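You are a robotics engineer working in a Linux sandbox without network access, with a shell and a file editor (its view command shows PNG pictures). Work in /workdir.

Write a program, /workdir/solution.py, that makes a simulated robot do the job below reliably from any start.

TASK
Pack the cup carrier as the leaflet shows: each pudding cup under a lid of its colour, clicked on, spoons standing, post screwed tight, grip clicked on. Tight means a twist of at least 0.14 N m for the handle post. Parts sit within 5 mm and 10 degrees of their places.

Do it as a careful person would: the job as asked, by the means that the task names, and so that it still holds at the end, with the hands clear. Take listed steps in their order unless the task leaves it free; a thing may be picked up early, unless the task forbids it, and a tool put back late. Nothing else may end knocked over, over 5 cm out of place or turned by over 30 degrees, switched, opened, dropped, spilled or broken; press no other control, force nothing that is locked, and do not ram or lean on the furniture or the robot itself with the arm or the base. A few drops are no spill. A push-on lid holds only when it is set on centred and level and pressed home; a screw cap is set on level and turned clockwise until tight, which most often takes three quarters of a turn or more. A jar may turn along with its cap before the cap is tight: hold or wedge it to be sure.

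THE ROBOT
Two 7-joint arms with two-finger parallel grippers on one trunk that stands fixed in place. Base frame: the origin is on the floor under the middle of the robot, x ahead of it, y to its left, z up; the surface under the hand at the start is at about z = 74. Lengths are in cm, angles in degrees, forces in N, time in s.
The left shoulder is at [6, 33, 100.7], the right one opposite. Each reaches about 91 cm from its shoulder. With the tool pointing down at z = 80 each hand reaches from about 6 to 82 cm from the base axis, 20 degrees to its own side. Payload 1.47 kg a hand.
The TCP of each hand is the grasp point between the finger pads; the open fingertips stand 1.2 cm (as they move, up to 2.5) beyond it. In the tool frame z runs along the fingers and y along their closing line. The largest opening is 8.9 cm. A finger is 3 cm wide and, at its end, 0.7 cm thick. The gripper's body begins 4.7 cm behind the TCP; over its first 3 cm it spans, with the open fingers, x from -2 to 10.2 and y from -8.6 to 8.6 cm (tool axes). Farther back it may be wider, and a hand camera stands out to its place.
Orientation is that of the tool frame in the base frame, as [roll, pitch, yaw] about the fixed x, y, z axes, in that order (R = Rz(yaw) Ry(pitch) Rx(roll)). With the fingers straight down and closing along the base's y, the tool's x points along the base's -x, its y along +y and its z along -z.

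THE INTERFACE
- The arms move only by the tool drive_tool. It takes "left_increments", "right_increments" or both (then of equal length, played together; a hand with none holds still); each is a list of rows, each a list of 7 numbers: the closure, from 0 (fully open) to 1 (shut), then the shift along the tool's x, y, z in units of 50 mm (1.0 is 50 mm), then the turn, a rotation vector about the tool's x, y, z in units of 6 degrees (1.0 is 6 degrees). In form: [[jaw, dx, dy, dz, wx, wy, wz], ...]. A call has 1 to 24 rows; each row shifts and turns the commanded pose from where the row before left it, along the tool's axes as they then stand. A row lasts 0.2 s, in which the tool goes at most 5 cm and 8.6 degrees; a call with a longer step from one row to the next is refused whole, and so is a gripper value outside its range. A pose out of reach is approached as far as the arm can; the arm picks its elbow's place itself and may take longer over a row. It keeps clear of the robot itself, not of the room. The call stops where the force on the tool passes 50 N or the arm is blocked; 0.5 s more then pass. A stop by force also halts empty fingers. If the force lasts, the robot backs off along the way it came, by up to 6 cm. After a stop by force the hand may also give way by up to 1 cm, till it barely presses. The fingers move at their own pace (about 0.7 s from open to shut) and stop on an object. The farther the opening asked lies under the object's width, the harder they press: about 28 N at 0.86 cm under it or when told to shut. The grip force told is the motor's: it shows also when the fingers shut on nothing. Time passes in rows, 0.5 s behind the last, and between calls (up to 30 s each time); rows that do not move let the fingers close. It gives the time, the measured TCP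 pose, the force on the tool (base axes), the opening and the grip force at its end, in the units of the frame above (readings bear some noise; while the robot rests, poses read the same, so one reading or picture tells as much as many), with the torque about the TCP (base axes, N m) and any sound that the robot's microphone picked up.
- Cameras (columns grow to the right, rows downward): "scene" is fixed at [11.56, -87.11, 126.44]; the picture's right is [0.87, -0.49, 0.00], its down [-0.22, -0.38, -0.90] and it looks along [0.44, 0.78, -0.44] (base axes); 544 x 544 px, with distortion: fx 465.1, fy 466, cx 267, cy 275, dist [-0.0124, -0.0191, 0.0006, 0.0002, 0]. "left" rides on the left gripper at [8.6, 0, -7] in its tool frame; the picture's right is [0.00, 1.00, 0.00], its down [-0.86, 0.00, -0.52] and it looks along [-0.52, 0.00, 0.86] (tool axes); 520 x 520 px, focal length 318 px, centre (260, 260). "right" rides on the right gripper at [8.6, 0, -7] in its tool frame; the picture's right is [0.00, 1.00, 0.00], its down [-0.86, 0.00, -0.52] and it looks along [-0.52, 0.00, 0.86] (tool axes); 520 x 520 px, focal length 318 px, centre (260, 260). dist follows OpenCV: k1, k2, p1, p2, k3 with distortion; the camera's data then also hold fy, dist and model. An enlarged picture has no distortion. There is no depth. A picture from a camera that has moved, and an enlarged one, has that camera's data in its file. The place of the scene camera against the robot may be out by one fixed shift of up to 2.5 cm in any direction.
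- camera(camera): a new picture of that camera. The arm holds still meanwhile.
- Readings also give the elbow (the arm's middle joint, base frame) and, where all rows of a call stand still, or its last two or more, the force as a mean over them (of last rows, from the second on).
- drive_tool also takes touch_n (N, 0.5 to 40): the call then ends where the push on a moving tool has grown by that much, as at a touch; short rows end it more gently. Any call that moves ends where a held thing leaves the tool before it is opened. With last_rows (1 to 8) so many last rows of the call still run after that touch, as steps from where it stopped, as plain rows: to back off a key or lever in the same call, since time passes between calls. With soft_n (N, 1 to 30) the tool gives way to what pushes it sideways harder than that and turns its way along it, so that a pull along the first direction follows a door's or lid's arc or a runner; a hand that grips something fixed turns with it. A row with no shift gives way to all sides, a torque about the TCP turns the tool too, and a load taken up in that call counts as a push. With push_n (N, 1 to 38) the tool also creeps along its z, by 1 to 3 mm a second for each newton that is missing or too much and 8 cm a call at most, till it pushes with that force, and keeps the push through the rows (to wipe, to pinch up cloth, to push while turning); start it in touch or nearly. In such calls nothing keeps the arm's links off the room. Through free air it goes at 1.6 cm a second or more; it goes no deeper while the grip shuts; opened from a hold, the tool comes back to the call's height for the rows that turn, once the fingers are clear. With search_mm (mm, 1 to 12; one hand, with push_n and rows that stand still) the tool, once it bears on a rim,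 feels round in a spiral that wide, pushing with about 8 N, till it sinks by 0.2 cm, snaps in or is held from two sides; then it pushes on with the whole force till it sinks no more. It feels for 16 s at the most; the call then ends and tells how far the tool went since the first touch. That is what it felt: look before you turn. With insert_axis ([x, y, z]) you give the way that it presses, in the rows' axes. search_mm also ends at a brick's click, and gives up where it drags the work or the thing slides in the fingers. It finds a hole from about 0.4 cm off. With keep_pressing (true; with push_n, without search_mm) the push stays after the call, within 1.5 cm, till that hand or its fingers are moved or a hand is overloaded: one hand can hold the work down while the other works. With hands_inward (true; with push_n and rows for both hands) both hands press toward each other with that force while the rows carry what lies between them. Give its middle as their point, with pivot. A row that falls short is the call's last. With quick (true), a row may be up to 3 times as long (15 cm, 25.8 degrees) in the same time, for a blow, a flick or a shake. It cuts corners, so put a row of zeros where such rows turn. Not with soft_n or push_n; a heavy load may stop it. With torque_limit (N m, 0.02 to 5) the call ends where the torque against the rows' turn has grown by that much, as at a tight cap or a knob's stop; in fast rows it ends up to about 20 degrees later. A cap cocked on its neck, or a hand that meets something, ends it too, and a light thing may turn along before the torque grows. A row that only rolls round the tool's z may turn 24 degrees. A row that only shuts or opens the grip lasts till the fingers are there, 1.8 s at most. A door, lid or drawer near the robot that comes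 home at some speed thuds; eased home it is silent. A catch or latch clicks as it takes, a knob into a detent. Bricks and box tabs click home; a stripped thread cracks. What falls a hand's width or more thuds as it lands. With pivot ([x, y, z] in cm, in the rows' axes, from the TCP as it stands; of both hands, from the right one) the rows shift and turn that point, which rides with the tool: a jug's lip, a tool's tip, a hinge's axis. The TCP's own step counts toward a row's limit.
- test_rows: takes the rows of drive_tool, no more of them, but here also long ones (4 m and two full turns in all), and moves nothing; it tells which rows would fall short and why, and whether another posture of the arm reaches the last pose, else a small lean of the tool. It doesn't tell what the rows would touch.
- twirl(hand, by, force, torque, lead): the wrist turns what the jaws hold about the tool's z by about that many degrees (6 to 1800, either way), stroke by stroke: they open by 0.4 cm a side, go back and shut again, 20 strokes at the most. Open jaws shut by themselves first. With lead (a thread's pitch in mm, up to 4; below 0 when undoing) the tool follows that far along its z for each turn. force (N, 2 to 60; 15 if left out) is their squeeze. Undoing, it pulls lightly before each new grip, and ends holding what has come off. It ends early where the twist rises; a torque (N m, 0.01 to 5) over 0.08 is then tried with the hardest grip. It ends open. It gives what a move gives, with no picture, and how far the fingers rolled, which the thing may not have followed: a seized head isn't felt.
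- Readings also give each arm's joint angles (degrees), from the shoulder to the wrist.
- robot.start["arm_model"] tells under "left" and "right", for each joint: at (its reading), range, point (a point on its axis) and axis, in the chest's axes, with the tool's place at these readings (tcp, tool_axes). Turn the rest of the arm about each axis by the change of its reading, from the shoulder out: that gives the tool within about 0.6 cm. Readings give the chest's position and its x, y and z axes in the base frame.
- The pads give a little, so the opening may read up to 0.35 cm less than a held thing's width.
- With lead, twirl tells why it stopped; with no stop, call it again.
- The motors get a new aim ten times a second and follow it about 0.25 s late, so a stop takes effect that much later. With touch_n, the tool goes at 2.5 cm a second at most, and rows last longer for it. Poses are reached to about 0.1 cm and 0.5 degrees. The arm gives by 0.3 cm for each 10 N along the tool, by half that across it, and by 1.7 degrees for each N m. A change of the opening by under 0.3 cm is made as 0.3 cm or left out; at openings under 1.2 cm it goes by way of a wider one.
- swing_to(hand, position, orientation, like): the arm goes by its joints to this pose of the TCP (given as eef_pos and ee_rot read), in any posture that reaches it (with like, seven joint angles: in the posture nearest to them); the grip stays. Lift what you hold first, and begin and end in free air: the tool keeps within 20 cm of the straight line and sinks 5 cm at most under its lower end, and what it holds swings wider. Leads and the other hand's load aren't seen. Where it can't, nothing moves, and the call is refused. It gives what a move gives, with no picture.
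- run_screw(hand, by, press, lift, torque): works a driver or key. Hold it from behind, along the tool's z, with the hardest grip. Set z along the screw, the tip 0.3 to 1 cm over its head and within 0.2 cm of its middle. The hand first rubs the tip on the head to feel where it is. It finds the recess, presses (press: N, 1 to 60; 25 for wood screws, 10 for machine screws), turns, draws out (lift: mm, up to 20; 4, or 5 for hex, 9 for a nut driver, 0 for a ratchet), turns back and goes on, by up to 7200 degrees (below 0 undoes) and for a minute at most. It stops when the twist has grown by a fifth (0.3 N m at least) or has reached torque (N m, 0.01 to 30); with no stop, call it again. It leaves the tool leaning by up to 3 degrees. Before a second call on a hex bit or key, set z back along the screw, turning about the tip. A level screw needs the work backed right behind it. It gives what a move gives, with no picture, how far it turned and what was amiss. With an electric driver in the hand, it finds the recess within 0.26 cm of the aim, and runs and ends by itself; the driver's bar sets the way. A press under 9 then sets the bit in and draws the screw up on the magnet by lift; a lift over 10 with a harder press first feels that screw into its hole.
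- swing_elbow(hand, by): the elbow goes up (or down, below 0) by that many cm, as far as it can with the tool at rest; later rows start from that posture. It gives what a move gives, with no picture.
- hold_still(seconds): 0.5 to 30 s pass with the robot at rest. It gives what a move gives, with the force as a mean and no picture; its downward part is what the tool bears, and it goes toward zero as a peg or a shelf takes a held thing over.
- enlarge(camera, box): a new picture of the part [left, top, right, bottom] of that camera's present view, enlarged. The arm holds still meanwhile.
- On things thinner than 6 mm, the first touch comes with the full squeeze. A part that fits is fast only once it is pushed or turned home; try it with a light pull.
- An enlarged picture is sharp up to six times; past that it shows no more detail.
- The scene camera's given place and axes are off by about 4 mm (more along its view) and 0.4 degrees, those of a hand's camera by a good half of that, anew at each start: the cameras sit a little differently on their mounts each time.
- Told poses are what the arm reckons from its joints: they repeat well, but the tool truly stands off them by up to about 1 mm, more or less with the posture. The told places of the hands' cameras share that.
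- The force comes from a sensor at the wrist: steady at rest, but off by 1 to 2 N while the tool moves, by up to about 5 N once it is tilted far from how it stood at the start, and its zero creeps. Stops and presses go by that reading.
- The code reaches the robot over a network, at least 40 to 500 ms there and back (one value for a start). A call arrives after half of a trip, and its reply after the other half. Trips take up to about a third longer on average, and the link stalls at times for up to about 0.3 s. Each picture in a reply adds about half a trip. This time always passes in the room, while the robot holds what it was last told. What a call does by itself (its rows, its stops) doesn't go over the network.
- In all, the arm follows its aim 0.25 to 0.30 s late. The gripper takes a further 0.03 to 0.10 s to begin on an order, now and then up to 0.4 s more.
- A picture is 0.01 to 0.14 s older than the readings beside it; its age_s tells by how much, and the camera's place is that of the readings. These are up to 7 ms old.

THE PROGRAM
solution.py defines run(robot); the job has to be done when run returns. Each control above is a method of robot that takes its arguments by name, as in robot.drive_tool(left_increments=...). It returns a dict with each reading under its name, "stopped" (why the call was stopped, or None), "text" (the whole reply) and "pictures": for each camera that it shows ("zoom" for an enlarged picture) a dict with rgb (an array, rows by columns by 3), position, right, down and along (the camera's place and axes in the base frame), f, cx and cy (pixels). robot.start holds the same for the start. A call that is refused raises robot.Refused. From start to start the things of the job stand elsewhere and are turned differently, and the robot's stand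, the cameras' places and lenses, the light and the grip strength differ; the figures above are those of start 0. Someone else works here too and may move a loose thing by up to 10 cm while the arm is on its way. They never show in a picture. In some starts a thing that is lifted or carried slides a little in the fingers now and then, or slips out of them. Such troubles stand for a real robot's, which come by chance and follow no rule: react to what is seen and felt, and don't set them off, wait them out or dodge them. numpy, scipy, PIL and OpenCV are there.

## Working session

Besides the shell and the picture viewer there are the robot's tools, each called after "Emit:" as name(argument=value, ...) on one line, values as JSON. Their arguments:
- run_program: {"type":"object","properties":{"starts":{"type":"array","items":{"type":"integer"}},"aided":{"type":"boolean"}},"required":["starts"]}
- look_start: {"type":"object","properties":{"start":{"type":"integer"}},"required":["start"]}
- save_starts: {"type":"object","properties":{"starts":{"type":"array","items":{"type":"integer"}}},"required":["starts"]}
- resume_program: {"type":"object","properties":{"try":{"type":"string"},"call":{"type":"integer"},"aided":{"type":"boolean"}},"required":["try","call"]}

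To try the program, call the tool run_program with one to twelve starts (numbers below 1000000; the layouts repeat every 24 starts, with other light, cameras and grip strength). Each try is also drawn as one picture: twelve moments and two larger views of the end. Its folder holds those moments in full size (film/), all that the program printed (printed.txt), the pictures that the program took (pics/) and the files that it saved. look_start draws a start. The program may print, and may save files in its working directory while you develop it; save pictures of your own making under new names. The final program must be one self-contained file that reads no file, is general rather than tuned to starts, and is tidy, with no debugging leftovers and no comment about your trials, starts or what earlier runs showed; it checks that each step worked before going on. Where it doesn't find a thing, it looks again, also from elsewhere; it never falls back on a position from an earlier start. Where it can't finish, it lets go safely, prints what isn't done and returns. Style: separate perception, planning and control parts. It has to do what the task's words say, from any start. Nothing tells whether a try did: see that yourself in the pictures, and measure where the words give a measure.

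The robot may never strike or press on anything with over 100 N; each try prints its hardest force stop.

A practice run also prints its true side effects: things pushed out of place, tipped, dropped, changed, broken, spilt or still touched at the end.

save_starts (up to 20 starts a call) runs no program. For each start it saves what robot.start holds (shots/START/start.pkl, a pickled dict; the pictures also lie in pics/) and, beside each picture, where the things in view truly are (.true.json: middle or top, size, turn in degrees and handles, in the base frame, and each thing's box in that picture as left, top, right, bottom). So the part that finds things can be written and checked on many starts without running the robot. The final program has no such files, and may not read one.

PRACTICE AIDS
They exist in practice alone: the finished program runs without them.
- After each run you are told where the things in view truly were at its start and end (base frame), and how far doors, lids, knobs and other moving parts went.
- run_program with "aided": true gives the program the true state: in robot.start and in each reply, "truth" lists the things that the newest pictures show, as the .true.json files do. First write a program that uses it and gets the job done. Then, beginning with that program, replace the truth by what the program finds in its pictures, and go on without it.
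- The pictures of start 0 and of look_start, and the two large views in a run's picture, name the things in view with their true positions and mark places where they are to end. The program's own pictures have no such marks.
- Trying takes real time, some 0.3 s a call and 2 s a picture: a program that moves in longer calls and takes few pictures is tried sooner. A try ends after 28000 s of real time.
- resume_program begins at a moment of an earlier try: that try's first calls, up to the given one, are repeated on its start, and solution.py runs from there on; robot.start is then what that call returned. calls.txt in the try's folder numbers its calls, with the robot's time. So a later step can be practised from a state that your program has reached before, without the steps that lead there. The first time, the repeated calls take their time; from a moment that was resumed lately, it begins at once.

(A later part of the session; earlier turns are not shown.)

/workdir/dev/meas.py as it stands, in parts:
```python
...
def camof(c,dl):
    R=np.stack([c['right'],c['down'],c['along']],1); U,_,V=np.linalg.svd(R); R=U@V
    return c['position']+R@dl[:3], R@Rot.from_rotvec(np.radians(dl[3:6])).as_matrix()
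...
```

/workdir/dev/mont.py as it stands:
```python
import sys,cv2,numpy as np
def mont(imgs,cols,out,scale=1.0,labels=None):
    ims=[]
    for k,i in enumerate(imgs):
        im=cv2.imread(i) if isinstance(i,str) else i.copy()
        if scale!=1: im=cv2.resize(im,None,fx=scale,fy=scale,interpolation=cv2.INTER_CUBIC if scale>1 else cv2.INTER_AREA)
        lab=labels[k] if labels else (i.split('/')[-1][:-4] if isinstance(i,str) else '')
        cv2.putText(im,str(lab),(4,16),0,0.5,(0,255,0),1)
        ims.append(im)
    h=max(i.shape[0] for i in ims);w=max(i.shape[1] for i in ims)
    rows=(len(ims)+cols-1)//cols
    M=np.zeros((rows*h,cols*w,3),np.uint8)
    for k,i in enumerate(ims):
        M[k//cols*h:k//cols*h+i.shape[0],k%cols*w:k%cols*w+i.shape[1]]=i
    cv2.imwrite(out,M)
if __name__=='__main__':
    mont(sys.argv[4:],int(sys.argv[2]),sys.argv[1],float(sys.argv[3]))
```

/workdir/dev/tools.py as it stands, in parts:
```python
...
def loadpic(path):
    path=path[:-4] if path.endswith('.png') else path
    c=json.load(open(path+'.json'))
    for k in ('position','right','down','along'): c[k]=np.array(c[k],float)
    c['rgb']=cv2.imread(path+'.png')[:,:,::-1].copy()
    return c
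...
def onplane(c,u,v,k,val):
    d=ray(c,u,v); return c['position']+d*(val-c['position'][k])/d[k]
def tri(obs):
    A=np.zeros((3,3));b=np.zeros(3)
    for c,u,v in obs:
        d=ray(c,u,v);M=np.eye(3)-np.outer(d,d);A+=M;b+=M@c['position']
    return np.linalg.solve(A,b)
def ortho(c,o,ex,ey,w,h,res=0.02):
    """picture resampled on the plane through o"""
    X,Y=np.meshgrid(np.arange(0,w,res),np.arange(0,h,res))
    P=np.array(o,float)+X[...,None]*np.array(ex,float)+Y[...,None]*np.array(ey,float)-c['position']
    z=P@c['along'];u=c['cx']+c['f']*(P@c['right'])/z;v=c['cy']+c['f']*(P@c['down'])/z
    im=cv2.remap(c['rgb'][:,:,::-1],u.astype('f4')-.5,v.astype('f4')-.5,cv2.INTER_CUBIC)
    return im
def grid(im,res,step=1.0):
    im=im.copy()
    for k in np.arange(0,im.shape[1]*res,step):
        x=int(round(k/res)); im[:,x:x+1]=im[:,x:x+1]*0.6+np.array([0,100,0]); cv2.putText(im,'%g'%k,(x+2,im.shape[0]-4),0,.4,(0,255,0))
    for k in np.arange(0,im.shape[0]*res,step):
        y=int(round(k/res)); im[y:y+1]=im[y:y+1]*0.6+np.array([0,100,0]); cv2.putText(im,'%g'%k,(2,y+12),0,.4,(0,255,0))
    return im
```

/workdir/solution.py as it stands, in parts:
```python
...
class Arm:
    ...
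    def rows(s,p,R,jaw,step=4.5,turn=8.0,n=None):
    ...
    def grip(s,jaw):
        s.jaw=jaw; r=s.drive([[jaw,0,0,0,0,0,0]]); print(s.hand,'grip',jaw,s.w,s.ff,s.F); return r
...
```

```bash
cd /workdir; cut -c1-420 runs/006_start0/log.txt | grep -v '^left_\|^chest'; python3 - <<'E'
import sys,glob; sys.path.insert(0,'dev')
from mont import *
d='runs/006_start0/pics/'
f=sorted(glob.glob(d+'*.png'))[3:]
mont(f[:4]+f[4:9:1][:4],4,'view/a.png',0.9)
E
```

```text
 [ 49.97 -30.14 100.03] [-179.8, 0.1, 89.9] q [60.9, -11.4, -53.2, 118.4, -9.9, 68.9, -78.1] el [8.4, -37.41, 130.01] F [-0.1  0.2 -0.2] w 8.89 None
 [ 50.   -29.94 100.01] [179.9, -0.1, 0.9] q [51.3, -9.5, -44.5, 118.7, -7.3, 68.2, 9.1] el [8.12, -36.2, 130.2] F [ 0.3 -0.3  0.1] w 8.89 None
0.05 [ 49.98 -29.91 100.01] [179.9, -0.1, 1.1]
0.05 [ 50.05 -29.95 100.  ] [179.9, -0.1, 1.1]
0.05 [ 50.12 -29.84  99.99] [179.9, -0.1, 1.1]
0.05 [ 50.2  -29.93 100.  ] [179.9, -0.1, 1.1]
-0.05 [ 50.1  -29.86 100.01] [179.9, -0.1, 1.1]
-0.05 [ 50.1  -29.86 100.01] [179.9, -0.1, 1.1]
-0.05 [ 49.97 -29.91 100.01] [179.9, -0.1, 1.1]
-0.05 [ 49.97 -29.91  99.99] [179.9, -0.1, 1.1]
3 [ 52.94 -29.84 100.01] [179.9, 0.0, 1.1]
-3 [ 50.04 -29.84 100.06] [179.9, -0.2, 1.2]
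3 [ 52.99 -29.89 100.03] [-180.0, 0.0, 1.1]
-3 [ 49.96 -29.84 100.1 ] [180.0, -0.4, 1.1]
0 [ 49.97 -29.87 100.07] [180.0, -0.3, 1.1]
0 [ 49.97 -29.87 100.06] [180.0, -0.3, 1.1]
[65, -10, 90] [ 65.01 -10.03  89.96] [179.8, 0.3, 0.0] q [44.8, 40.7, -34.5, 77.0, 23.1, 69.7, 8.7] el [24.02, -19.3, 120.11] F [ 0.5 -0.2  0.5] w 8.89 None
[45, 0, 85] [ 4.504e+01 -2.000e-02  8.498e+01] [-179.8, -0.1, -0.1] q [74.1, 19.5, -36.0, 116.8, 15.4, 48.0, 29.4] el [12.68, -20.6, 126.9] F [ 0.4 -0.8  0.1] w 8.89 None
[70, -45, 90] [ 70.07 -44.86  90.03] [179.9, -0.2, 0.0] q [13.2, 45.4, -37.9, 70.6, 27.3, 72.4, -24.2] el [29.91, -30.69, 118.3] F [ 0.4 -0.4 -0.1] w 8.89 None
[40, -55, 85] [ 40.   -55.15  85.12] [-179.8, 0.0, 0.0] q [28.2, -3.6, -61.3, 139.8, -4.4, 42.1, -29.8] el [8.79, -36.69, 130.12] F [ 0.2 -0.2  0.3] w 8.89 None
[40, -20, 95] [ 39.97 -19.82  94.85] [180.0, -0.1, 0.0] q [41.6, -20.3, -18.9, 139.3, -7.5, 60.1, 27.5] el [3.0, -37.91, 129.9] F [ 0.4 -0.3 -0.1] w 8.89 None
touch [ 49.98 -28.04  76.83] [-180.0, 0.0, -0.1] q [32.1, 17.4, -24.7, 134.4, 14.2, 30.5, -3.8] el [18.5, -27.79, 127.2] F [ 0.1 -0.1  0.3] w 8.89 stopped in row 23 (right hand): the force on the tool changed by as much as was asked; the commanded pose now lies on the row's line, as far along as the tool got
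clock: 40.4
right_eef_pos: [49.98, -28.04, 76.83]
right_ee_rot: [-180.0, 0.0, -0.1]
right_contact_force: [0.1, -0.1, 0.3]
right_torque: [0.01, 0.01, 0.0]
right_grip_width: 8.89
right_finger_force: 0.0
right_joint angles: [32.1, 17.4, -24.7, 134.4, 14.2, 30.5, -3.8]
right_elbow: [18.5, -27.79, 127.2]
right joints allow a turn about the tool's z of: [210.0, -220.0]
stopped in row 23 (right hand): the force on the tool changed by as much as was asked; the commanded pose now lies on the row's line, as far along as the tool got
  still [ 49.97 -28.03  76.84] [179.9, 0.0, -0.1] q [32.2, 17.4, -24.7, 134.4, 14.2, 30.5, -3.7] el [18.5, -27.79, 127.2] F [ 0.2 -0.2  0.1] w 8.89 None
  up1 [ 49.91 -28.02  77.83] [179.9, 0.0, 0.0] q [32.8, 15.8, -25.5, 134.5, 12.7, 31.9, -2.7] el [17.79, -28.1, 127.6] F [-0.1 -0.3  0.1] w 8.89 None
touch [ 50.05 -27.95  77.46] [-180.0, 0.0, -0.1] q [32.1, 16.6, -24.8, 134.1, 13.2, 31.5, -3.0] el [18.1, -27.98, 127.42] F [ 0.2 -0.2  0.6] w 7.08 stopped in row 19 (right hand): the force on the tool changed by as much as was asked; the commanded pose now lies on the row's line, as far along as the tool got
  still [ 50.05 -27.95  77.46] [179.9, 0.0, -0.1] q [32.2, 16.6, -24.8, 134.1, 13.1, 31.5, -2.9] el [18.1, -27.98, 127.42] F [ 0.1 -0.1  0.4] w 7.08 None
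  up1 [ 49.98 -27.94  78.4 ] [179.9, 0.0, 0.0] q [32.7, 15.0, -25.5, 134.2, 11.7, 32.9, -1.9] el [17.41, -28.3, 127.81] F [-0.3 -0.2 -0.1] w 7.08 None
touch [ 49.99 -28.04  77.85] [179.9, 0.1, 0.0] q [32.0, 15.8, -24.8, 134.3, 12.4, 32.0, -2.5] el [17.8, -28.2, 127.6] F [ 0.2 -0.3  0.2] w 5.28 stopped in row 17 (right hand): the force on the tool changed by as much as was asked; the commanded pose now lies on the row's line, as far along as the tool got
  still [ 49.99 -28.02  77.85] [179.9, 0.0, 0.0] q [32.0, 15.8, -24.8, 134.3, 12.3, 32.0, -2.5] el [17.8, -28.2, 127.6] F [ 0.1 -0.7  0.4] w 5.28 None
  up1 [ 49.93 -28.    78.8 ] [179.9, 0.0, 0.0] q [32.5, 14.3, -25.4, 134.2, 11.0, 33.4, -1.4] el [17.2, -28.6, 127.9] F [ 0.  -0.2 -0.2] w 5.28 None
touch [ 50.09 -28.    78.12] [179.9, 0.0, 0.0] q [31.8, 15.5, -24.6, 134.1, 11.9, 32.4, -2.1] el [17.7, -28.31, 127.69] F [ 0.2 -0.4  0.5] w 2.68 stopped in row 15 (right hand): the force on the tool changed by as much as was asked; the commanded pose now lies on the row's line, as far along as the tool got
  still [ 50.09 -28.    78.12] [179.9, 0.0, 0.0] q [31.8, 15.5, -24.7, 134.1, 11.9, 32.4, -2.1] el [17.7, -28.31, 127.69] F [ 0.3 -0.5  0.3] w 2.68 None
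  up1 [ 50.13 -27.99  79.11] [-179.8, 0.3, 0.0] q [31.9, 14.1, -25.1, 133.7, 10.9, 34.3, -1.6] el [17.11, -28.69, 128.0] F [ 0.3 -0.4  0. ] w 2.68 None
touch [ 50.01 -27.98  78.03] [179.9, 0.0, 0.0] q [31.5, 15.4, -24.3, 134.3, 11.8, 32.1, -2.0] el [17.69, -28.39, 127.71] F [ 0.1 -0.2  0.4] w 0.0 stopped in row 15 (right hand): the force on the tool changed by as much as was asked; the commanded pose now lies on the row's line, as far along as the tool got
  still [ 50.01 -27.97  78.03] [179.9, -0.1, 0.0] q [31.5, 15.4, -24.3, 134.3, 11.8, 32.1, -2.0] el [17.69, -28.39, 127.71] F [ 0.1 -0.5  0.3] w 0.0 None
  up1 [ 49.96 -27.96  79.04] [179.9, -0.1, 0.0] q [31.9, 13.8, -24.9, 134.3, 10.4, 33.5, -1.1] el [17.0, -28.72, 128.02] F [-0.3  0.   0.3] w 0.0 None
probe [ 60.99 -14.04  78.83] [179.9, -0.1, 0.0] q [34.9, 35.5, -18.3, 100.3, 14.5, 46.4, 9.8] el [24.18, -22.31, 121.61] F [ 0.  -0.3  0.3] w 0.0 None
probe [ 56.5  -13.35  80.86] [-179.8, 0.1, 0.1] q [38.0, 26.7, -18.2, 110.6, 11.9, 44.6, 13.0] el [20.9, -23.51, 124.6] F [ 0.2 -0.4  0.4] w 0.0 None
probe [ 53.73 -11.98  81.25] [179.8, 0.2, 0.2] q [40.4, 22.9, -17.5, 115.4, 9.7, 43.4, 16.9] el [19.19, -23.82, 125.72] F [-0.2 -0.4  0.4] w 0.0 None
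probe [60.96 -7.96 80.44] [-179.8, 0.0, -0.3] q [36.6, 37.3, -14.8, 93.6, 11.8, 50.6, 17.5] el [24.3, -21.09, 120.9] F [-0.1 -0.1  0.4] w 0.0 None
 [ 45.06 -40.05  94.98] [179.8, 0.1, 60.2] q [22.5, -15.0, -30.7, 133.3, -9.0, 59.9, -63.0] el [4.1, -36.7, 130.19] F [ 0.7 -0.1 -0.4] w 8.89 None
 [ 44.92 -40.    94.99] [179.9, 0.1, 60.2] q [22.4, -15.3, -30.6, 133.5, -9.0, 59.9, -63.0] el [3.9, -36.7, 130.2] F [ 0.1  0.  -0.1] w 5.28 None
 [ 44.93 -40.01  94.99] [-179.6, 0.1, 59.7] q [22.4, -14.8, -30.7, 133.1, -8.6, 60.4, -62.8] el [4.09, -36.69, 130.21] F [ 0.1  0.  -0.1] w 1.28 None
 [ 44.96 -39.99  94.98] [-179.7, -0.3, -29.9] q [10.0, -14.0, -19.2, 133.9, -5.1, 59.1, 23.9] el [4.11, -35.09, 130.29] F [ 0.1 -0.3 -0.1] w 1.28 None
 [58.96 -7.98 87.96] [179.9, 0.2, -0.1] q [28.4, 27.0, -3.7, 95.3, 1.9, 57.9, 24.2] el [21.99, -24.82, 124.38] F [ 0.1 -0.2 -0.2] w 8.89 None
 [58.96 -8.   87.96] [179.9, 0.2, -0.1] q [28.3, 27.0, -3.7, 95.3, 1.9, 57.9, 24.2] el [21.99, -24.82, 124.38] F [ 0.3 -0.1 -0.1] w 6.27 None
 [58.96 -8.   87.96] [179.9, 0.2, -0.1] q [28.3, 27.0, -3.7, 95.3, 1.9, 57.9, 24.2] el [21.99, -24.82, 124.38] F [ 0.3 -0.3 -0.1] w 4.88 None
 [58.96 -8.   87.96] [179.9, 0.2, -0.1] q [28.3, 27.0, -3.7, 95.3, 1.9, 57.9, 24.2] el [21.99, -24.82, 124.38] F [ 0.1 -0.1 -0.2] w 2.68 None
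 [58.96 -8.   87.96] [179.9, 0.2, -0.1] q [28.3, 27.0, -3.7, 95.3, 1.9, 57.9, 24.2] el [21.99, -24.82, 124.38] F [ 0.  -0.3 -0.1] w 0.97 None
{'stopped': None, 'text': 'right hand would fall short: row 2 (row 2: the arm is stretched; short by 26.2 cm and 0.0 degrees; no clear posture reaches the last pose from here)', 'right hand would fall short': 'row 2 (row 2: the arm is stretched; short by 26.2 cm and 0.0 degrees; no clear posture reaches the last pose from here)', 'pictures': {}}
{'stopped': None, 'text': 'every row is in reach', 'every row is in reach': '', 'pictures': {}}
```

View /workdir/view/a.png

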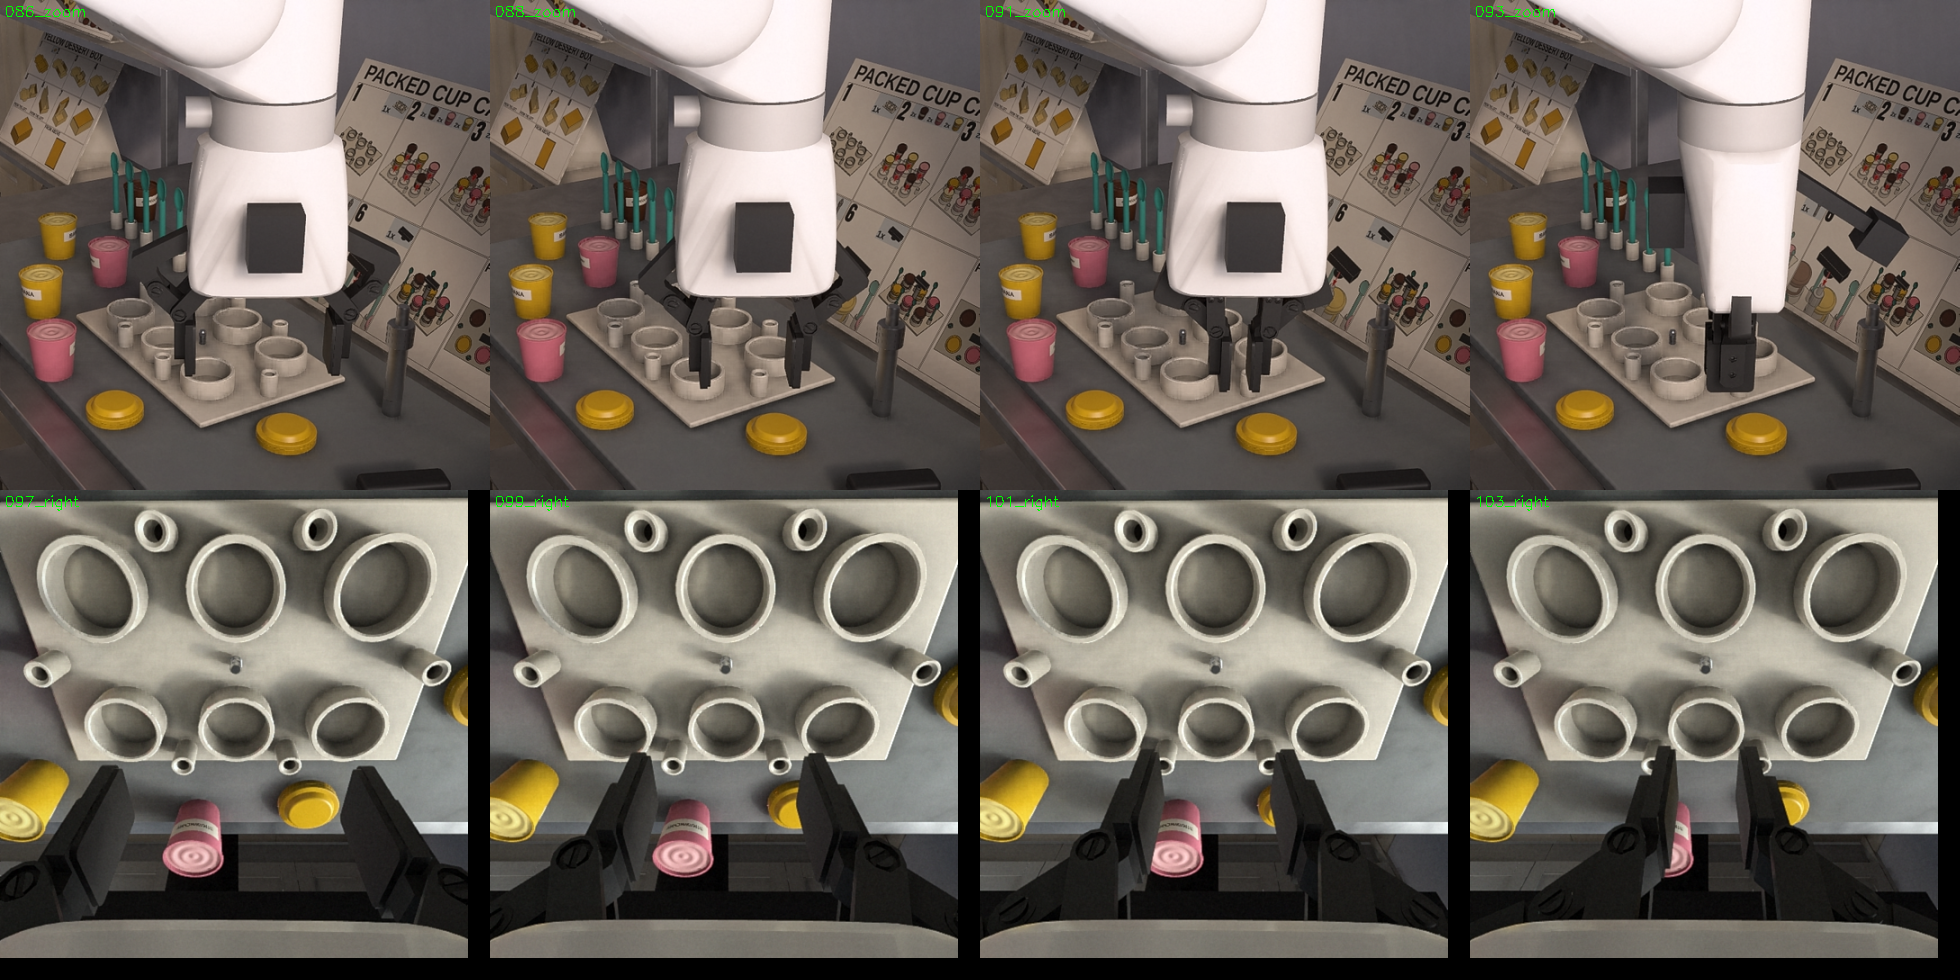

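```bash
cd /workdir/dev; python3 - <<'E'
from meas import *
d='/workdir/runs/005_start0/pics/'
dl=np.array([-0.045,0.213,-0.276,-0.275,-0.389,-0.056])
def cal(c):
    p,R=camof(c,dl); c=dict(c); c['position']=p; c['right'],c['down'],c['along']=R.T; return c
a=cal(loadpic(d+'044_zoom'));b=cal(loadpic(d+'014_right'));e=cal(loadpic(d+'045_zoom'))
s=1/.95
print(onplane(a,(1703-1482)*s,62*s,2,75.6), onplane(b,(1015-936)/1.8,(1142-936)/1.8,2,75.6))
# pixel convention check
for z,p in (('037_zoom','034_right'),('044_zoom','043_right'),('068_zoom','067_left')):
    z=loadpic(d+z);p=loadpic(d+p);k=z['f']/p['f']
    U,V=np.meshgrid(np.arange(520)+.5,np.arange(520)+.5)
    w=cv2.remap(p['rgb'].mean(2).astype('f4'),((U-z['cx'])/k+260-.5).astype('f4'),((V-z['cy'])/k+260-.5).astype('f4'),cv2.INTER_CUBIC)
    g=cv2.GaussianBlur(z['rgb'].mean(2).astype('f4'),(0,0),k*.6)
    M=np.eye(2,3,dtype='f4'); cv2.findTransformECC(g,w,M,cv2.MOTION_TRANSLATION); print(k,M[:,2])
ims=[]
ims.append(grid(ortho(a,[71.5,-24.5,87.6],[0,-1,0],[0,0,-1],5,13,.015),.015))
L=loadpic(d+'068_zoom'); ims.append(grid(ortho(L,[70,22.9,87.6],[0,-1,0],[0,0,-1],5,13,.015),.015))
S=loadpic('/workdir/runs/003_start0/pics/018_zoom.png'); S2=loadpic('/workdir/runs/003_start0/pics/017_zoom.png')
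def face(c,P,w,h,up,res):
    v=np.array(P)-c['position']; v/=np.linalg.norm(v); ex=np.cross(v,[0,0,1]); ex/=np.linalg.norm(ex)
    return grid(ortho(c,np.array(P)-ex*w/2+[0,0,up],ex,[0,0,-1],w,h,res),res)
ims.append(np.vstack([face(S,[49.9,9.4,75.6],8,8,7,.015),face(S2,[58.5,-26.5,75.6],8,5,3,.015)]))
G=loadpic('/workdir/runs/003_start0/pics/016_zoom.png')
g=cal(loadpic(d+'059_zoom')); g2=cal(loadpic(d+'053_zoom'))
P=tri([(g,(1718-1482)*s,(765-494)*s),(g2,(1232-988)*s,(795-494)*s)]); print('grip',P)
ims.append(np.vstack([face(G,[P[0],P[1],75.6],9,6,5,.015)[:400],grid(ortho(g,[P[0]+4.5,P[1]+3.5,P[2]-.3],[-1,0,0],[0,-1,0],9,7,.015),.015)]))
H=max(i.shape[0] for i in ims)
cv2.imwrite('/workdir/view/a.png',np.hstack([np.pad(i,((0,H-i.shape[0]),(0,5),(0,0))) for i in ims]))
E
```

```text
[ 70.37566031 -28.06416574  75.6       ] [ 70.2129729  -27.83391943  75.6       ]
3.8237330815234496 [-0.27745366  0.10577295]
3.1139439723009126 [-0.08346413 -0.32507303]
3.1139439723009126 [-0.30868945  0.38446504]
grip [ 60.59255748 -39.40304939  78.10664496]
```

View /workdir/view/a.png

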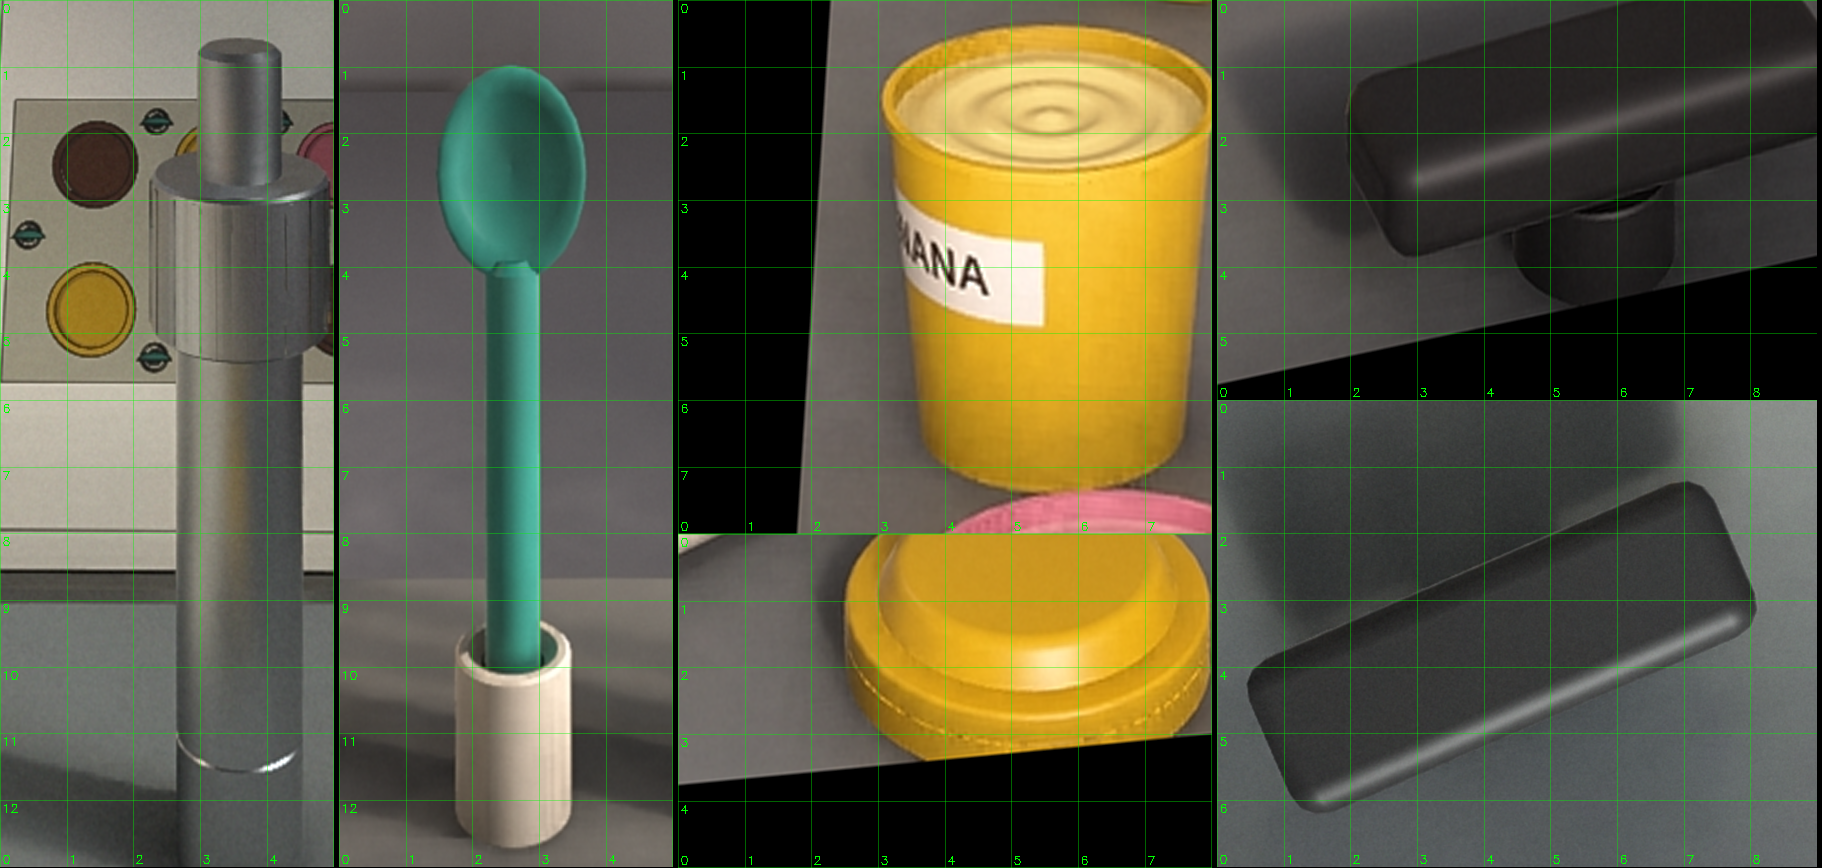

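```bash
mkdir -p /workdir/dev/src; cd /workdir/dev/src; cat > 10_geometry.py <<'E'
# ======================================================================================
# Geometry (centimetres and degrees, in the robot's base frame unless said otherwise)
# ======================================================================================

X, Y, Z = np.eye(3)
POINTING_DOWN = np.diag([1.0, -1.0, -1.0])  # fingers down, hand camera on the far side


def unit(v):
    return v / max(np.linalg.norm(v), 1e-9)


def flat(v):
    return np.array([v[0], v[1], 0.0])


def wrap(angle):
    return (angle + 180.0) % 360.0 - 180.0


def bearing(v):
    return math.degrees(math.atan2(v[1], v[0]))


def toward(angle):
    return np.array([math.cos(math.radians(angle)), math.sin(math.radians(angle)), 0.0])


def angle_between(a, b):
    return math.degrees(math.acos(np.clip(unit(a) @ unit(b), -1.0, 1.0)))


def turn(vector):
    """Rotation matrix of a rotation vector."""
    return cv2.Rodrigues(np.radians(np.asarray(vector, float)))[0]


def turn_of(matrix):
    """Rotation vector of a rotation matrix."""
    return Rotation.from_matrix(matrix).as_rotvec(degrees=True)


def swing(a, b):
    """Rotation vector of the shortest turn from direction a to direction b."""
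    axis = np.cross(a, b)
    if np.linalg.norm(axis) < 1e-9:
        axis = np.cross(a, X if abs(a[0]) < 0.9 else Y)
    return unit(axis) * angle_between(a, b)


class Pose:
    """A rigid transform; calling it maps points."""

    def __init__(self, p=(0.0, 0.0, 0.0), R=None):
        self.p = np.array(p, float)
        self.R = np.eye(3) if R is None else R

    def __matmul__(self, other):
        return Pose(self(other.p), self.R @ other.R)

    def __call__(self, points):
        return np.asarray(points, float) @ self.R.T + self.p

    def inverse(self):
        return Pose(-self.R.T @ self.p, self.R.T)

    def moved(self, shift):
        return Pose(self.p + shift, self.R)

    def turned(self, vector, pivot=None):
        pivot, R = self.p if pivot is None else pivot, turn(vector)
        return Pose(pivot + R @ (self.p - pivot), R @ self.R)

    @property
    def axis(self):
        return self.R[:, 2]

    @property
    def tilt(self):
        return angle_between(self.axis, Z)

    @property
    def yaw(self):
        return bearing(turn(swing(self.axis, Z)) @ self.R[:, 0])


def upright(p, yaw=0.0):
    return Pose(p, turn(yaw * Z))


def tool_pose(p, heading, lean=(0.0, 0.0, 0.0)):
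    """Tool pose from its heading (the side its camera is on) and its lean off the vertical."""
    return Pose(p, turn(heading * Z) @ turn(lean) @ POINTING_DOWN)


def heading_and_lean(tool):
    lean = swing(-Z, tool.axis)
    heading = bearing(turn(-lean) @ tool.R[:, 0])
    return heading, turn(-heading * Z) @ lean


def box_distance(points, low, high):
    """Signed distance of each point to the nearest of some axis-aligned boxes."""
    over = np.abs(points[:, None] - (low + high) / 2) - (high - low) / 2
    return (np.linalg.norm(np.maximum(over, 0), axis=2) + np.minimum(over.max(2), 0)).min(1)
E
cat > 20_robot_model.py <<'E'
# ======================================================================================
# Model of the robot
# ======================================================================================

MAX_OPENING = 8.89
WRIST_ROLL_LIMIT = 155.0


def fingertip(opening):
    """How far the fingertips stand beyond the TCP; the fingers swing on a linkage."""
    return math.sqrt(5.5 ** 2 - (opening / 2 - 0.9) ** 2) - 2.98


def hand_boxes(opening):
    """The hand as (low, high) corners of boxes in the tool frame; the first four are the finger ends."""
    half, tip = opening / 2, fingertip(opening)
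    boxes = []
    for width, thick, back, front in ((1.5, 0.75, 1.3, 0.0), (1.5, 1.2, 3.2, 1.3), (1.7, 2.4, 4.8, 3.2),
                                      (1.7, 4.2, 9.0, 4.8)):
        boxes.append(((-width, half, tip - back), (width, half + thick, tip - front)))
        boxes.append(((-width, -half - thick, tip - back), (width, -half, tip - front)))
    boxes += [((-2.6, -5.4, -9.0), (2.6, 5.4, -4.7)), ((-3.9, -5.4, -14.0), (3.9, 5.4, -9.0)),
              ((-5.0, -5.0, -30.0), (5.0, 5.0, -14.0)), ((-5.8, -2.0, -12.0), (-2.5, 2.0, -6.6)),
              ((3.0, -2.2, -13.0), (11.2, 2.2, -5.9))]
    boxes = np.array(boxes)
    return boxes[:, 0], boxes[:, 1]


def box_corners(low, high):
    picks = np.array(list(itertools.product((0, 1), repeat=3)))
    return low[:, None] + picks * (high - low)[:, None]


Posture = namedtuple("Posture", "slack roll bend elbow wrist")


class Arm:
    """Reach of one arm with its elbow up."""

    def __init__(self, side, start):
        model = start["arm_model"][side]
        points, axes = np.array(model["point"]), np.array(model["axis"])
        tcp, tool_z = np.array(model["tcp"]), np.array(model["tool_axes"])[2]
        self.side = side
        self.shoulder = points[1] + np.array(start["chest position"])
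        self.upper = np.linalg.norm(points[3] - points[1])
        self.fore = np.linalg.norm(points[4] - points[3])
        self.crank = math.radians(min(angle_between(s * axes[4], points[4] - points[3]) for s in (1, -1)))
        self.length = (tcp - points[5]) @ tool_z
        self.offset = np.linalg.norm(tcp - points[5] - self.length * tool_z)
        self.roll_sign = -np.sign(axes[6] @ tool_z)

    def azimuth(self, tool):
        return bearing(tool.p - self.length * tool.axis - self.shoulder)

    def posture(self, tool):
        """Spare reach, roll and bend of the wrist, and the places of elbow and wrist for a tool pose."""
        z = tool.axis
        flange = tool.p - self.length * z
        outward = across = unit(np.cross(z, np.cross(Z, flange - self.shoulder)))
        for _ in range(4):
            wrist = flange - self.offset * across
            span = wrist - self.shoulder
            distance, ahead = np.linalg.norm(span), unit(flat(span))
            cosine = (self.fore ** 2 + distance ** 2 - self.upper ** 2) / (2 * self.fore * distance)
            slope = math.asin(span[2] / distance) - math.acos(np.clip(cosine, -1, 1))
            forearm = ahead * math.cos(slope - self.crank) + Z * math.sin(slope - self.crank)
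            aside = forearm - z * (forearm @ z)
            sign = 1.0 if aside @ outward >= 0 else -1.0
            across = unit(sign * aside + 0.15 * outward)
        roll = math.degrees(math.atan2(-np.cross(across, tool.R[:, 0]) @ z, across @ tool.R[:, 0]))
        elbow = wrist - self.fore * (ahead * math.cos(slope) + Z * math.sin(slope))
        return Posture(self.upper + self.fore - distance, roll, sign * angle_between(forearm, z), elbow, wrist)

    def reaches(self, tool, slack=0.8):
        posture = self.posture(tool)
        return slack <= posture.slack <= 40 and abs(posture.roll) <= WRIST_ROLL_LIMIT and -60 < posture.bend < 140

    def unwound_heading(self, tool, roll=None):
        """The tool's heading, with as many full turns as the wrist's roll stands for."""
        roll = self.posture(tool).roll if roll is None else roll
        near = self.azimuth(tool) + roll
        return near + wrap(heading_and_lean(tool)[0] - near)

    def sweep(self, a, b, step=4.5, swivel=8.0, roll=None):
        """Poses on the straight way from a to b; the wrist rolls the way round that its joint allows."""
        heading_a, heading_b = self.unwound_heading(a, roll), self.unwound_heading(b)
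        lean_a, lean_b = heading_and_lean(a)[1], heading_and_lean(b)[1]
        turning = math.hypot(heading_b - heading_a, np.linalg.norm(lean_b - lean_a))
        count = max(1, math.ceil(max(np.linalg.norm(b.p - a.p) / step, turning / swivel)))
        while True:
            poses = [tool_pose(a.p + t * (b.p - a.p), heading_a + t * (heading_b - heading_a),
                               lean_a + t * (lean_b - lean_a)) for t in np.arange(1, count + 1) / count]
            if all(np.linalg.norm(turn_of(u.R.T @ v.R)) < swivel + 0.3 for u, v in zip([a] + poses, poses)):
                return poses
            count += 1 + count // 8
E
cat > 00_head.py <<'E'
"""Packs the cup carrier as its leaflet shows: cups, lids, spoons, handle post, grip."""

import itertools
import math
from collections import namedtuple

import cv2
import numpy as np
from scipy.ndimage import gaussian_filter1d
from scipy.spatial.transform import Rotation
E
cd ..; cat > mini.py <<'E'
import pickle,sys
class MiniHand:
    def __init__(s,robot,side):
        s.robot=robot;s.side=side;s.arm=Arm(side,robot.start);s.read(robot.start);s.aim=s.pose;s.jaw=0
        pic=robot.start['pictures'][side]
        s.mount=s.pose.inverse()@Pose(pic['position'],np.stack([pic['right'],pic['down'],pic['along']],1))
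        s.shots=[]
    def read(s,r):
        s.last=r;s.pose=Pose(r[s.side+'_eef_pos'],Rotation.from_euler('xyz',r[s.side+'_ee_rot'],degrees=True).as_matrix());s.q=r[s.side+'_joint angles'];s.w=r[s.side+'_grip_width']
    def go(s,T,jaw=None):
        if jaw is not None:s.jaw=jaw
        poses=s.arm.sweep(s.aim,T,roll=s.arm.roll_sign*s.q[6]);rows=[]
        for u,v in zip([s.aim]+poses,poses):
            d=u.inverse()@v;rows.append([s.jaw,*map(float,d.p/5),*map(float,turn_of(d.R)/6)])
        for i in range(0,len(rows),24):
            r=s.robot.drive_tool(**{s.side+'_increments':rows[i:i+24]});s.read(r)
        s.aim=T;po=s.arm.posture(T)
        print(s.side,T.p.round(1),'err',(s.pose.p-T.p).round(2),turn_of(s.pose.R@T.R.T).round(1),'q',s.q,'model slack %.1f roll %.0f bend %.0f'%po[:3],r['stopped'],r['clock'])
    def shot(s,tag):
        r=s.robot.camera(camera=s.side);s.shots.append(dict(tag=tag,side=s.side,pic=r['pictures'][s.side],p=s.pose.p,R=s.pose.R,w=s.w,truth=r.get('truth')))
    def campose(s,c,heading,lean):
        T=tool_pose((0,0,0),heading,lean);return T.moved(np.array(c)-(T@s.mount).p)
def run(robot):
    sys.stdout=open('log.txt','w')
    L=MiniHand(robot,'left');R=MiniHand(robot,'right')
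    sp=[t['centre'] for t in robot.start['truth'] if 'spoon' in t['name']] if 'truth' in robot.start else []
    sp=np.array(sp); C=np.array([sp[0,0]-9,(sp[:,1].max()+sp[:,1].min())/2-26.25,76.4])
    print(L.mount.p,turn_of(L.mount.R),R.mount.p,turn_of(R.mount.R))
    R.go(tool_pose([38,-45,104],0))
    for H,ys,sg in ((L,(38,18,-2),1),(R,(-50,-30,-10),-1)):
        for y in ys:
            H.go(H.campose([60,y,118],0,[0,-31,0]));H.shot('survey')
        az=bearing(C-H.arm.shoulder)
        for dh in (-100,0,100):
            H.go(tool_pose(C+[0,0,18]+toward(az+dh)*2.5,az+dh));H.shot('calib')
        H.go(tool_pose([38,sg*45,104],0))
    pickle.dump(dict(shots=L.shots+R.shots,start=robot.start),open('data.pkl','wb'))
E
cat src/00*.py src/10*.py src/20*.py mini.py > ../solution.py
```

```text
(no output)
```

Emit:
run_program(starts=[1,13], aided=true)

```text
start 1: the program ran to its end; ended at 34 s after 27 calls; force stops 0; side effects: none; picture: runs/007_start1/film.png
truly, at the start (base frame, cm): yellow pudding cup middle [57.3, 23.6, 78.1], turned -84.0 degrees; teal sundae spoon middle [75.0, 34.0, 81.1], turned -90.0 degrees; pink pudding cup middle [56.1, 16.0, 78.1], turned 122.0 degrees; teal sundae spoon middle [75.0, 29.7, 81.1], turned -90.0 degrees; brown pudding cup middle [55.5, 34.8, 78.1], turned 168.0 degrees; teal sundae spoon middle [75.0, 25.4, 81.1], turned -90.0 degrees; brown pudding cup middle [86.3, 31.8, 76.2], turned 82.0 degrees; teal sundae spoon middle [75.0, 21.1, 81.1], turned -90.0 degrees; yellow pudding cup middle [68.0, 33.1, 78.1], turned 135.0 degrees; teal sundae spoon middle [75.0, 16.8, 81.1], turned -90.0 degrees; pink pudding cup middle [50.0, 7.8, 78.1], turned 72.0 degrees; teal sundae spoon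 middle [75.0, 12.5, 81.1], turned -90.0 degrees; yellow cup lid middle [63.5, -21.5, 76.4], turned -90.0 degrees; pink cup lid middle [54.0, -30.2, 76.4], turned -90.0 degrees; brown cup lid middle [63.5, -38.9, 76.4], turned -90.0 degrees; brown cup lid middle [55.4, -23.1, 76.4], turned 95.0 degrees
truly, at the end (base frame, cm): yellow pudding cup middle [57.3, 23.6, 78.1], turned -84.0 degrees; teal sundae spoon middle [75.0, 34.0, 81.1], turned -90.0 degrees; pink pudding cup middle [56.1, 16.0, 78.1], turned 122.0 degrees; teal sundae spoon middle [75.0, 29.7, 81.1], turned -90.0 degrees; brown pudding cup middle [55.5, 34.8, 78.1], turned 168.0 degrees; teal sundae spoon middle [75.0, 25.4, 81.1], turned -90.0 degrees; brown pudding cup middle [86.3, 31.8, 76.2], turned 82.0 degrees; teal sundae spoon middle [75.0, 21.1, 81.1], turned -90.0 degrees; yellow pudding cup middle [68.0, 33.1, 78.1], turned 135.0 degrees; teal sundae spoon middle [75.0, 16.8, 81.1], turned -90.0 degrees; pink pudding cup middle [50.0, 7.8, 78.1], turned 72.0 degrees; teal sundae spoon middle [75.0, 12.5, 81.1], turned -90.0 degrees; yellow cup lid middle [63.5, -21.5, 76.4], turned -90.0 degrees; pink cup lid middle [54.0, -30.2, 76.4], turned -90.0 degrees; brown cup lid middle [63.5, -38.9, 76.4], turned -90.0 degrees; brown cup lid middle [55.4, -23.1, 76.4], turned 95.0 degrees

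start 13: the program ran to its end; ended at 55 s after 27 calls; force stops 0; side effects: none; picture: runs/007_start13/film.png
truly, at the start (base frame, cm): yellow pudding cup middle [80.7, 21.2, 76.2], turned -93.0 degrees; teal sundae spoon middle [70.0, 19.0, 81.1], turned -90.0 degrees; pink pudding cup middle [55.0, 25.9, 76.2], turned 1.0 degrees; teal sundae spoon middle [70.0, 14.7, 81.1], turned -90.0 degrees; brown pudding cup middle [46.4, 11.9, 78.1], turned -129.0 degrees; teal sundae spoon middle [70.0, 10.4, 81.1], turned -90.0 degrees; brown pudding cup middle [55.4, 9.6, 78.1], turned 107.0 degrees; teal sundae spoon middle [70.0, 6.1, 81.1], turned -90.0 degrees; yellow pudding cup middle [44.9, -11.5, 78.1], turned 28.0 degrees; teal sundae spoon middle [70.0, 1.8, 81.1], turned -90.0 degrees; pink pudding cup middle [65.4, 21.6, 78.1], turned 169.0 degrees; teal sundae spoon middle [70.0, -2.5, 81.1], turned -90.0 degrees; yellow cup lid middle [46.3, -21.2, 76.4], turned -108.0 degrees; pink cup lid middle [77.1, -45.9, 76.2], turned 179.0 degrees; brown cup lid middle [60.6, -54.6, 76.4], turned 105.0 degrees; brown cup lid middle [45.1, -51.9, 76.4], turned -96.0 degrees
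truly, at the end (base frame, cm): yellow pudding cup middle [80.7, 21.2, 76.2], turned -93.0 degrees; teal sundae spoon middle [70.0, 19.0, 81.1], turned -90.0 degrees; pink pudding cup middle [55.0, 25.9, 76.2], turned 1.0 degrees; teal sundae spoon middle [70.0, 14.7, 81.1], turned -90.0 degrees; brown pudding cup middle [46.4, 11.9, 78.1], turned -129.0 degrees; teal sundae spoon middle [70.0, 10.4, 81.1], turned -90.0 degrees; brown pudding cup middle [55.4, 9.6, 78.1], turned 107.0 degrees; teal sundae spoon middle [70.0, 6.1, 81.1], turned -90.0 degrees; yellow pudding cup middle [44.9, -11.5, 78.1], turned 28.0 degrees; teal sundae spoon middle [70.0, 1.8, 81.1], turned -90.0 degrees; pink pudding cup middle [65.4, 21.6, 78.1], turned 169.0 degrees; teal sundae spoon middle [70.0, -2.5, 81.1], turned -90.0 degrees; yellow cup lid middle [46.3, -21.2, 76.4], turned -108.0 degrees; pink cup lid middle [77.1, -45.9, 76.2], turned 179.0 degrees; brown cup lid middle [60.6, -54.6, 76.4], turned 105.0 degrees; brown cup lid middle [45.1, -51.9, 76.4], turned -96.0 degrees
```

```bash
cd /workdir; cat runs/007_start1/log.txt | cut -c1-190;  tail -n +2 runs/007_start13/log.txt | cut -c1-190; python3 - <<'E'
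import sys,glob; sys.path.insert(0,'dev')
from mont import *
f=sorted(glob.glob('runs/007_start13/pics/*.png'))[3:]
mont(f,4,'view/a.png',0.9)
E
```

```text
[ 8.63       -0.0776953  -7.05014634] [-24.38833673 -24.51367714  87.56141221] [ 8.69  0.04 -7.  ] [-24.41546111 -24.5621936   87.54514364]
right [ 38. -45. 104.] err [-0.07 -0.02 -0.1 ] [ 0.2 -0.  -0.3] q [21.5, -33.3, -32.7, 130.0, -17.4, 79.4, -3.2] model slack 26.3 roll 21 bend 76 None 5.3
left [ 56.2  37.9 107.5] err [ 0.01 -0.04 -0.09] [-0.1 -0.1 -0.3] q [15.1, -17.8, -19.9, 128.6, -4.8, 37.3, -2.8] model slack 25.4 roll -9 bend 38 None 10.6
left [ 56.2  17.9 107.5] err [ 0.04 -0.06 -0.02] [ 0.1 -0.1 -0. ] q [17.6, -11.9, 2.0, 123.3, -15.1, 40.0, 28.7] model slack 23.1 roll 28 bend 40 None 12.5
left [ 56.2  -2.1 107.5] err [-0.02 -0.04 -0.  ] [ 0.1 -0.1 -0. ] q [26.4, 8.5, 15.6, 98.7, -28.7, 52.2, 55.0] model slack 13.7 roll 51 bend 51 None 14.4
left [64.4 -4.9 94.4] err [ 0.02 -0.    0.02] [ 0.   0.  -0.1] q [25.8, 60.3, 25.8, 30.9, -22.2, 91.4, -92.4] model slack 0.2 roll -98 bend 89 None 19.0
left [68.1 -4.3 94.4] err [-3.34 -0.51 -0.07] [  0.1  -0.2 -84.5] q [28.6, 65.0, 22.7, 21.2, -20.6, 95.0, -78.8] model slack -2.5 roll -0 bend 93 None 20.6
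left [66.9 -0.7 94.4] err [-1.88 -3.87 -0.05] [   0.5    0.  -173.1] q [29.3, 62.5, 14.4, 25.3, -13.0, 92.6, -68.8] model slack 0.2 roll 98 bend 89 None 21.9
left [ 38.  45. 104.] err [ 27.04 -49.49  -9.74] [   0.3   -0.2 -104.2] q [29.2, 62.7, 14.4, 25.1, -13.0, 92.7, -68.9] model slack 26.3 roll -21 bend 76 None 23.0
right [ 56.2 -50.  107.5] err [-0.03 -0.03  0.01] [-0.2  0.1 -0.1] q [32.8, -17.6, -50.0, 122.2, -5.8, 39.8, -15.9] model slack 22.6 roll 31 bend 41 None 24.9
right [ 56.2 -30.  107.5] err [-0.05 -0.06  0.01] [-0.3 -0.  -0.2] q [29.0, -18.7, -22.6, 128.5, -16.4, 38.9, 15.7] model slack 25.6 roll -6 bend 37 None 26.8
right [ 56.2 -10.  107.5] err [0.04 0.   0.03] [-0.2  0.  -0.1] q [33.6, -5.4, -4.3, 115.6, -22.0, 44.4, 41.7] model slack 20.1 roll -39 bend 44 None 28.7
right [66.7 -5.4 94.4] err [-9.55 -4.15 11.72] [-19.  -22.6  64.7] q [33.4, -0.5, -3.6, 110.6, -21.8, 49.0, 48.6] model slack 3.0 roll -98 bend 78 None 30.0
right [68.2 -1.9 94.4] err [-11.16  -7.51  11.65] [  3.4 -28.2 -28.2] q [33.5, -0.4, -3.4, 110.7, -22.4, 49.0, 44.0] model slack 0.2 roll 0 bend 89 None 31.3
right [64.5 -1.  94.4] err [-7.44 -8.37 11.66] [  29.3  -19.  -125.6] q [33.5, -0.4, -3.4, 110.7, -22.4, 49.0, 44.0] model slack 3.0 roll 98 bend 78 None 32.4
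right [ 38. -45. 104.] err [19.07 35.64  2.05] [ -3.1 -28.   -2.2] q [33.5, -0.4, -3.4, 110.7, -22.4, 49.0, 44.0] model slack 26.3 roll 21 bend 76 None 33.5
right [ 38. -45. 104.] err [0.04 0.03 0.08] [ 0.3 -0.  -0.3] q [18.2, -31.9, -30.4, 129.7, -15.5, 79.0, -4.9] model slack 26.3 roll 21 bend 76 None 5.4
left [ 56.3  37.9 107.7] err [ 0.11 -0.08 -0.05] [-0.3 -0.1 -0.1] q [-20.0, -16.8, 12.3, 127.8, 12.3, 38.2, -14.9] model slack 25.2 roll -9 bend 38 None 10.8
left [ 56.3  17.9 107.7] err [ 0.05 -0.05 -0.01] [-0.1 -0.1 -0.1] q [-20.4, -15.1, 36.9, 123.2, -0.2, 39.0, 18.0] model slack 23.0 roll 27 bend 40 None 13.4
left [ 56.3  -2.1 107.7] err [ 0.06 -0.05 -0.09] [ 0.  -0.1  0.1] q [-8.5, 14.3, 55.8, 97.2, -40.1, 57.1, 61.4] model slack 13.6 roll 51 bend 52 None 15.8
left [ 59.  -19.5  94.4] err [-0.92  4.78  3.54] [-7.5  4.8 40.1] q [30.7, 65.5, 54.1, 21.3, -41.5, 96.0, -53.4] model slack -4.6 roll -98 bend 93 None 20.1
left [ 62.8 -19.7  94.4] err [-3.28  6.39  3.39] [-8.9  0.8 -9.6] q [33.1, 65.1, 34.1, 17.7, -23.6, 94.9, -8.4] model slack -7.4 roll -0 bend 92 None 23.1
left [ 62.4 -15.9  94.4] err [-2.66  6.37  2.86] [-8.7  1.  -9.7] q [24.7, 46.2, 22.1, 52.6, -8.2, 79.2, 88.5] model slack -4.6 roll 98 bend 93 None 27.1
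left [ 38.  45. 104.] err [ 8.06 10.41 -6.64] [-9.1  0.8 -9.6] q [-33.2, 2.5, 0.7, 112.0, 7.0, 71.7, -44.6] model slack 26.3 roll -21 bend 76 None 31.5
right [ 56.3 -50.1 107.6] err [-0.02 -0.08  0.06] [-0.   0.3 -0. ] q [26.8, -15.3, -45.1, 121.6, -1.0, 40.2, -19.5] model slack 22.4 roll 31 bend 41 None 33.4
right [ 56.3 -30.1 107.6] err [ 0.05 -0.01  0.04] [-0.2  0.1 -0.1] q [26.3, -18.0, -20.4, 128.1, -14.6, 38.7, 14.2] model slack 25.5 roll -6 bend 37 None 35.8
right [ 56.3 -10.1 107.6] err [ 0.13 -0.02  0.14] [-0.2  0.1 -0.1] q [30.9, -5.3, -2.0, 115.3, -21.3, 44.4, 40.9] model slack 20.1 roll -39 bend 44 None 38.2
right [ 61.2 -20.5  94.4] err [0.07 0.04 0.09] [ 0.2  0.2 -0.3] q [22.6, 20.1, -11.6, 95.0, 4.6, 65.5, 94.8] model slack 12.5 roll -98 bend 65 None 42.0
right [ 63.4 -17.3  94.4] err [0.07 0.05 0.15] [-0.1 -0.   0.1] q [12.7, 25.5, 3.4, 86.6, -1.7, 67.9, 0.9] model slack 9.8 roll -0 bend 68 None 46.0
right [ 59.9 -15.7  94.4] err [0.06 0.01 0.12] [ 0.2 -0.   0.1] q [1.8, 20.4, 18.7, 95.4, -6.8, 65.2, -93.2] model slack 12.5 roll 98 bend 65 None 50.0
right [ 38. -45. 104.] err [-0.01  0.1   0.05] [ 0.1  0.1 -0.3] q [-21.6, -26.8, 1.0, 130.3, 0.5, 76.6, -20.6] model slack 26.3 roll 21 bend 76 None 54.4
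```

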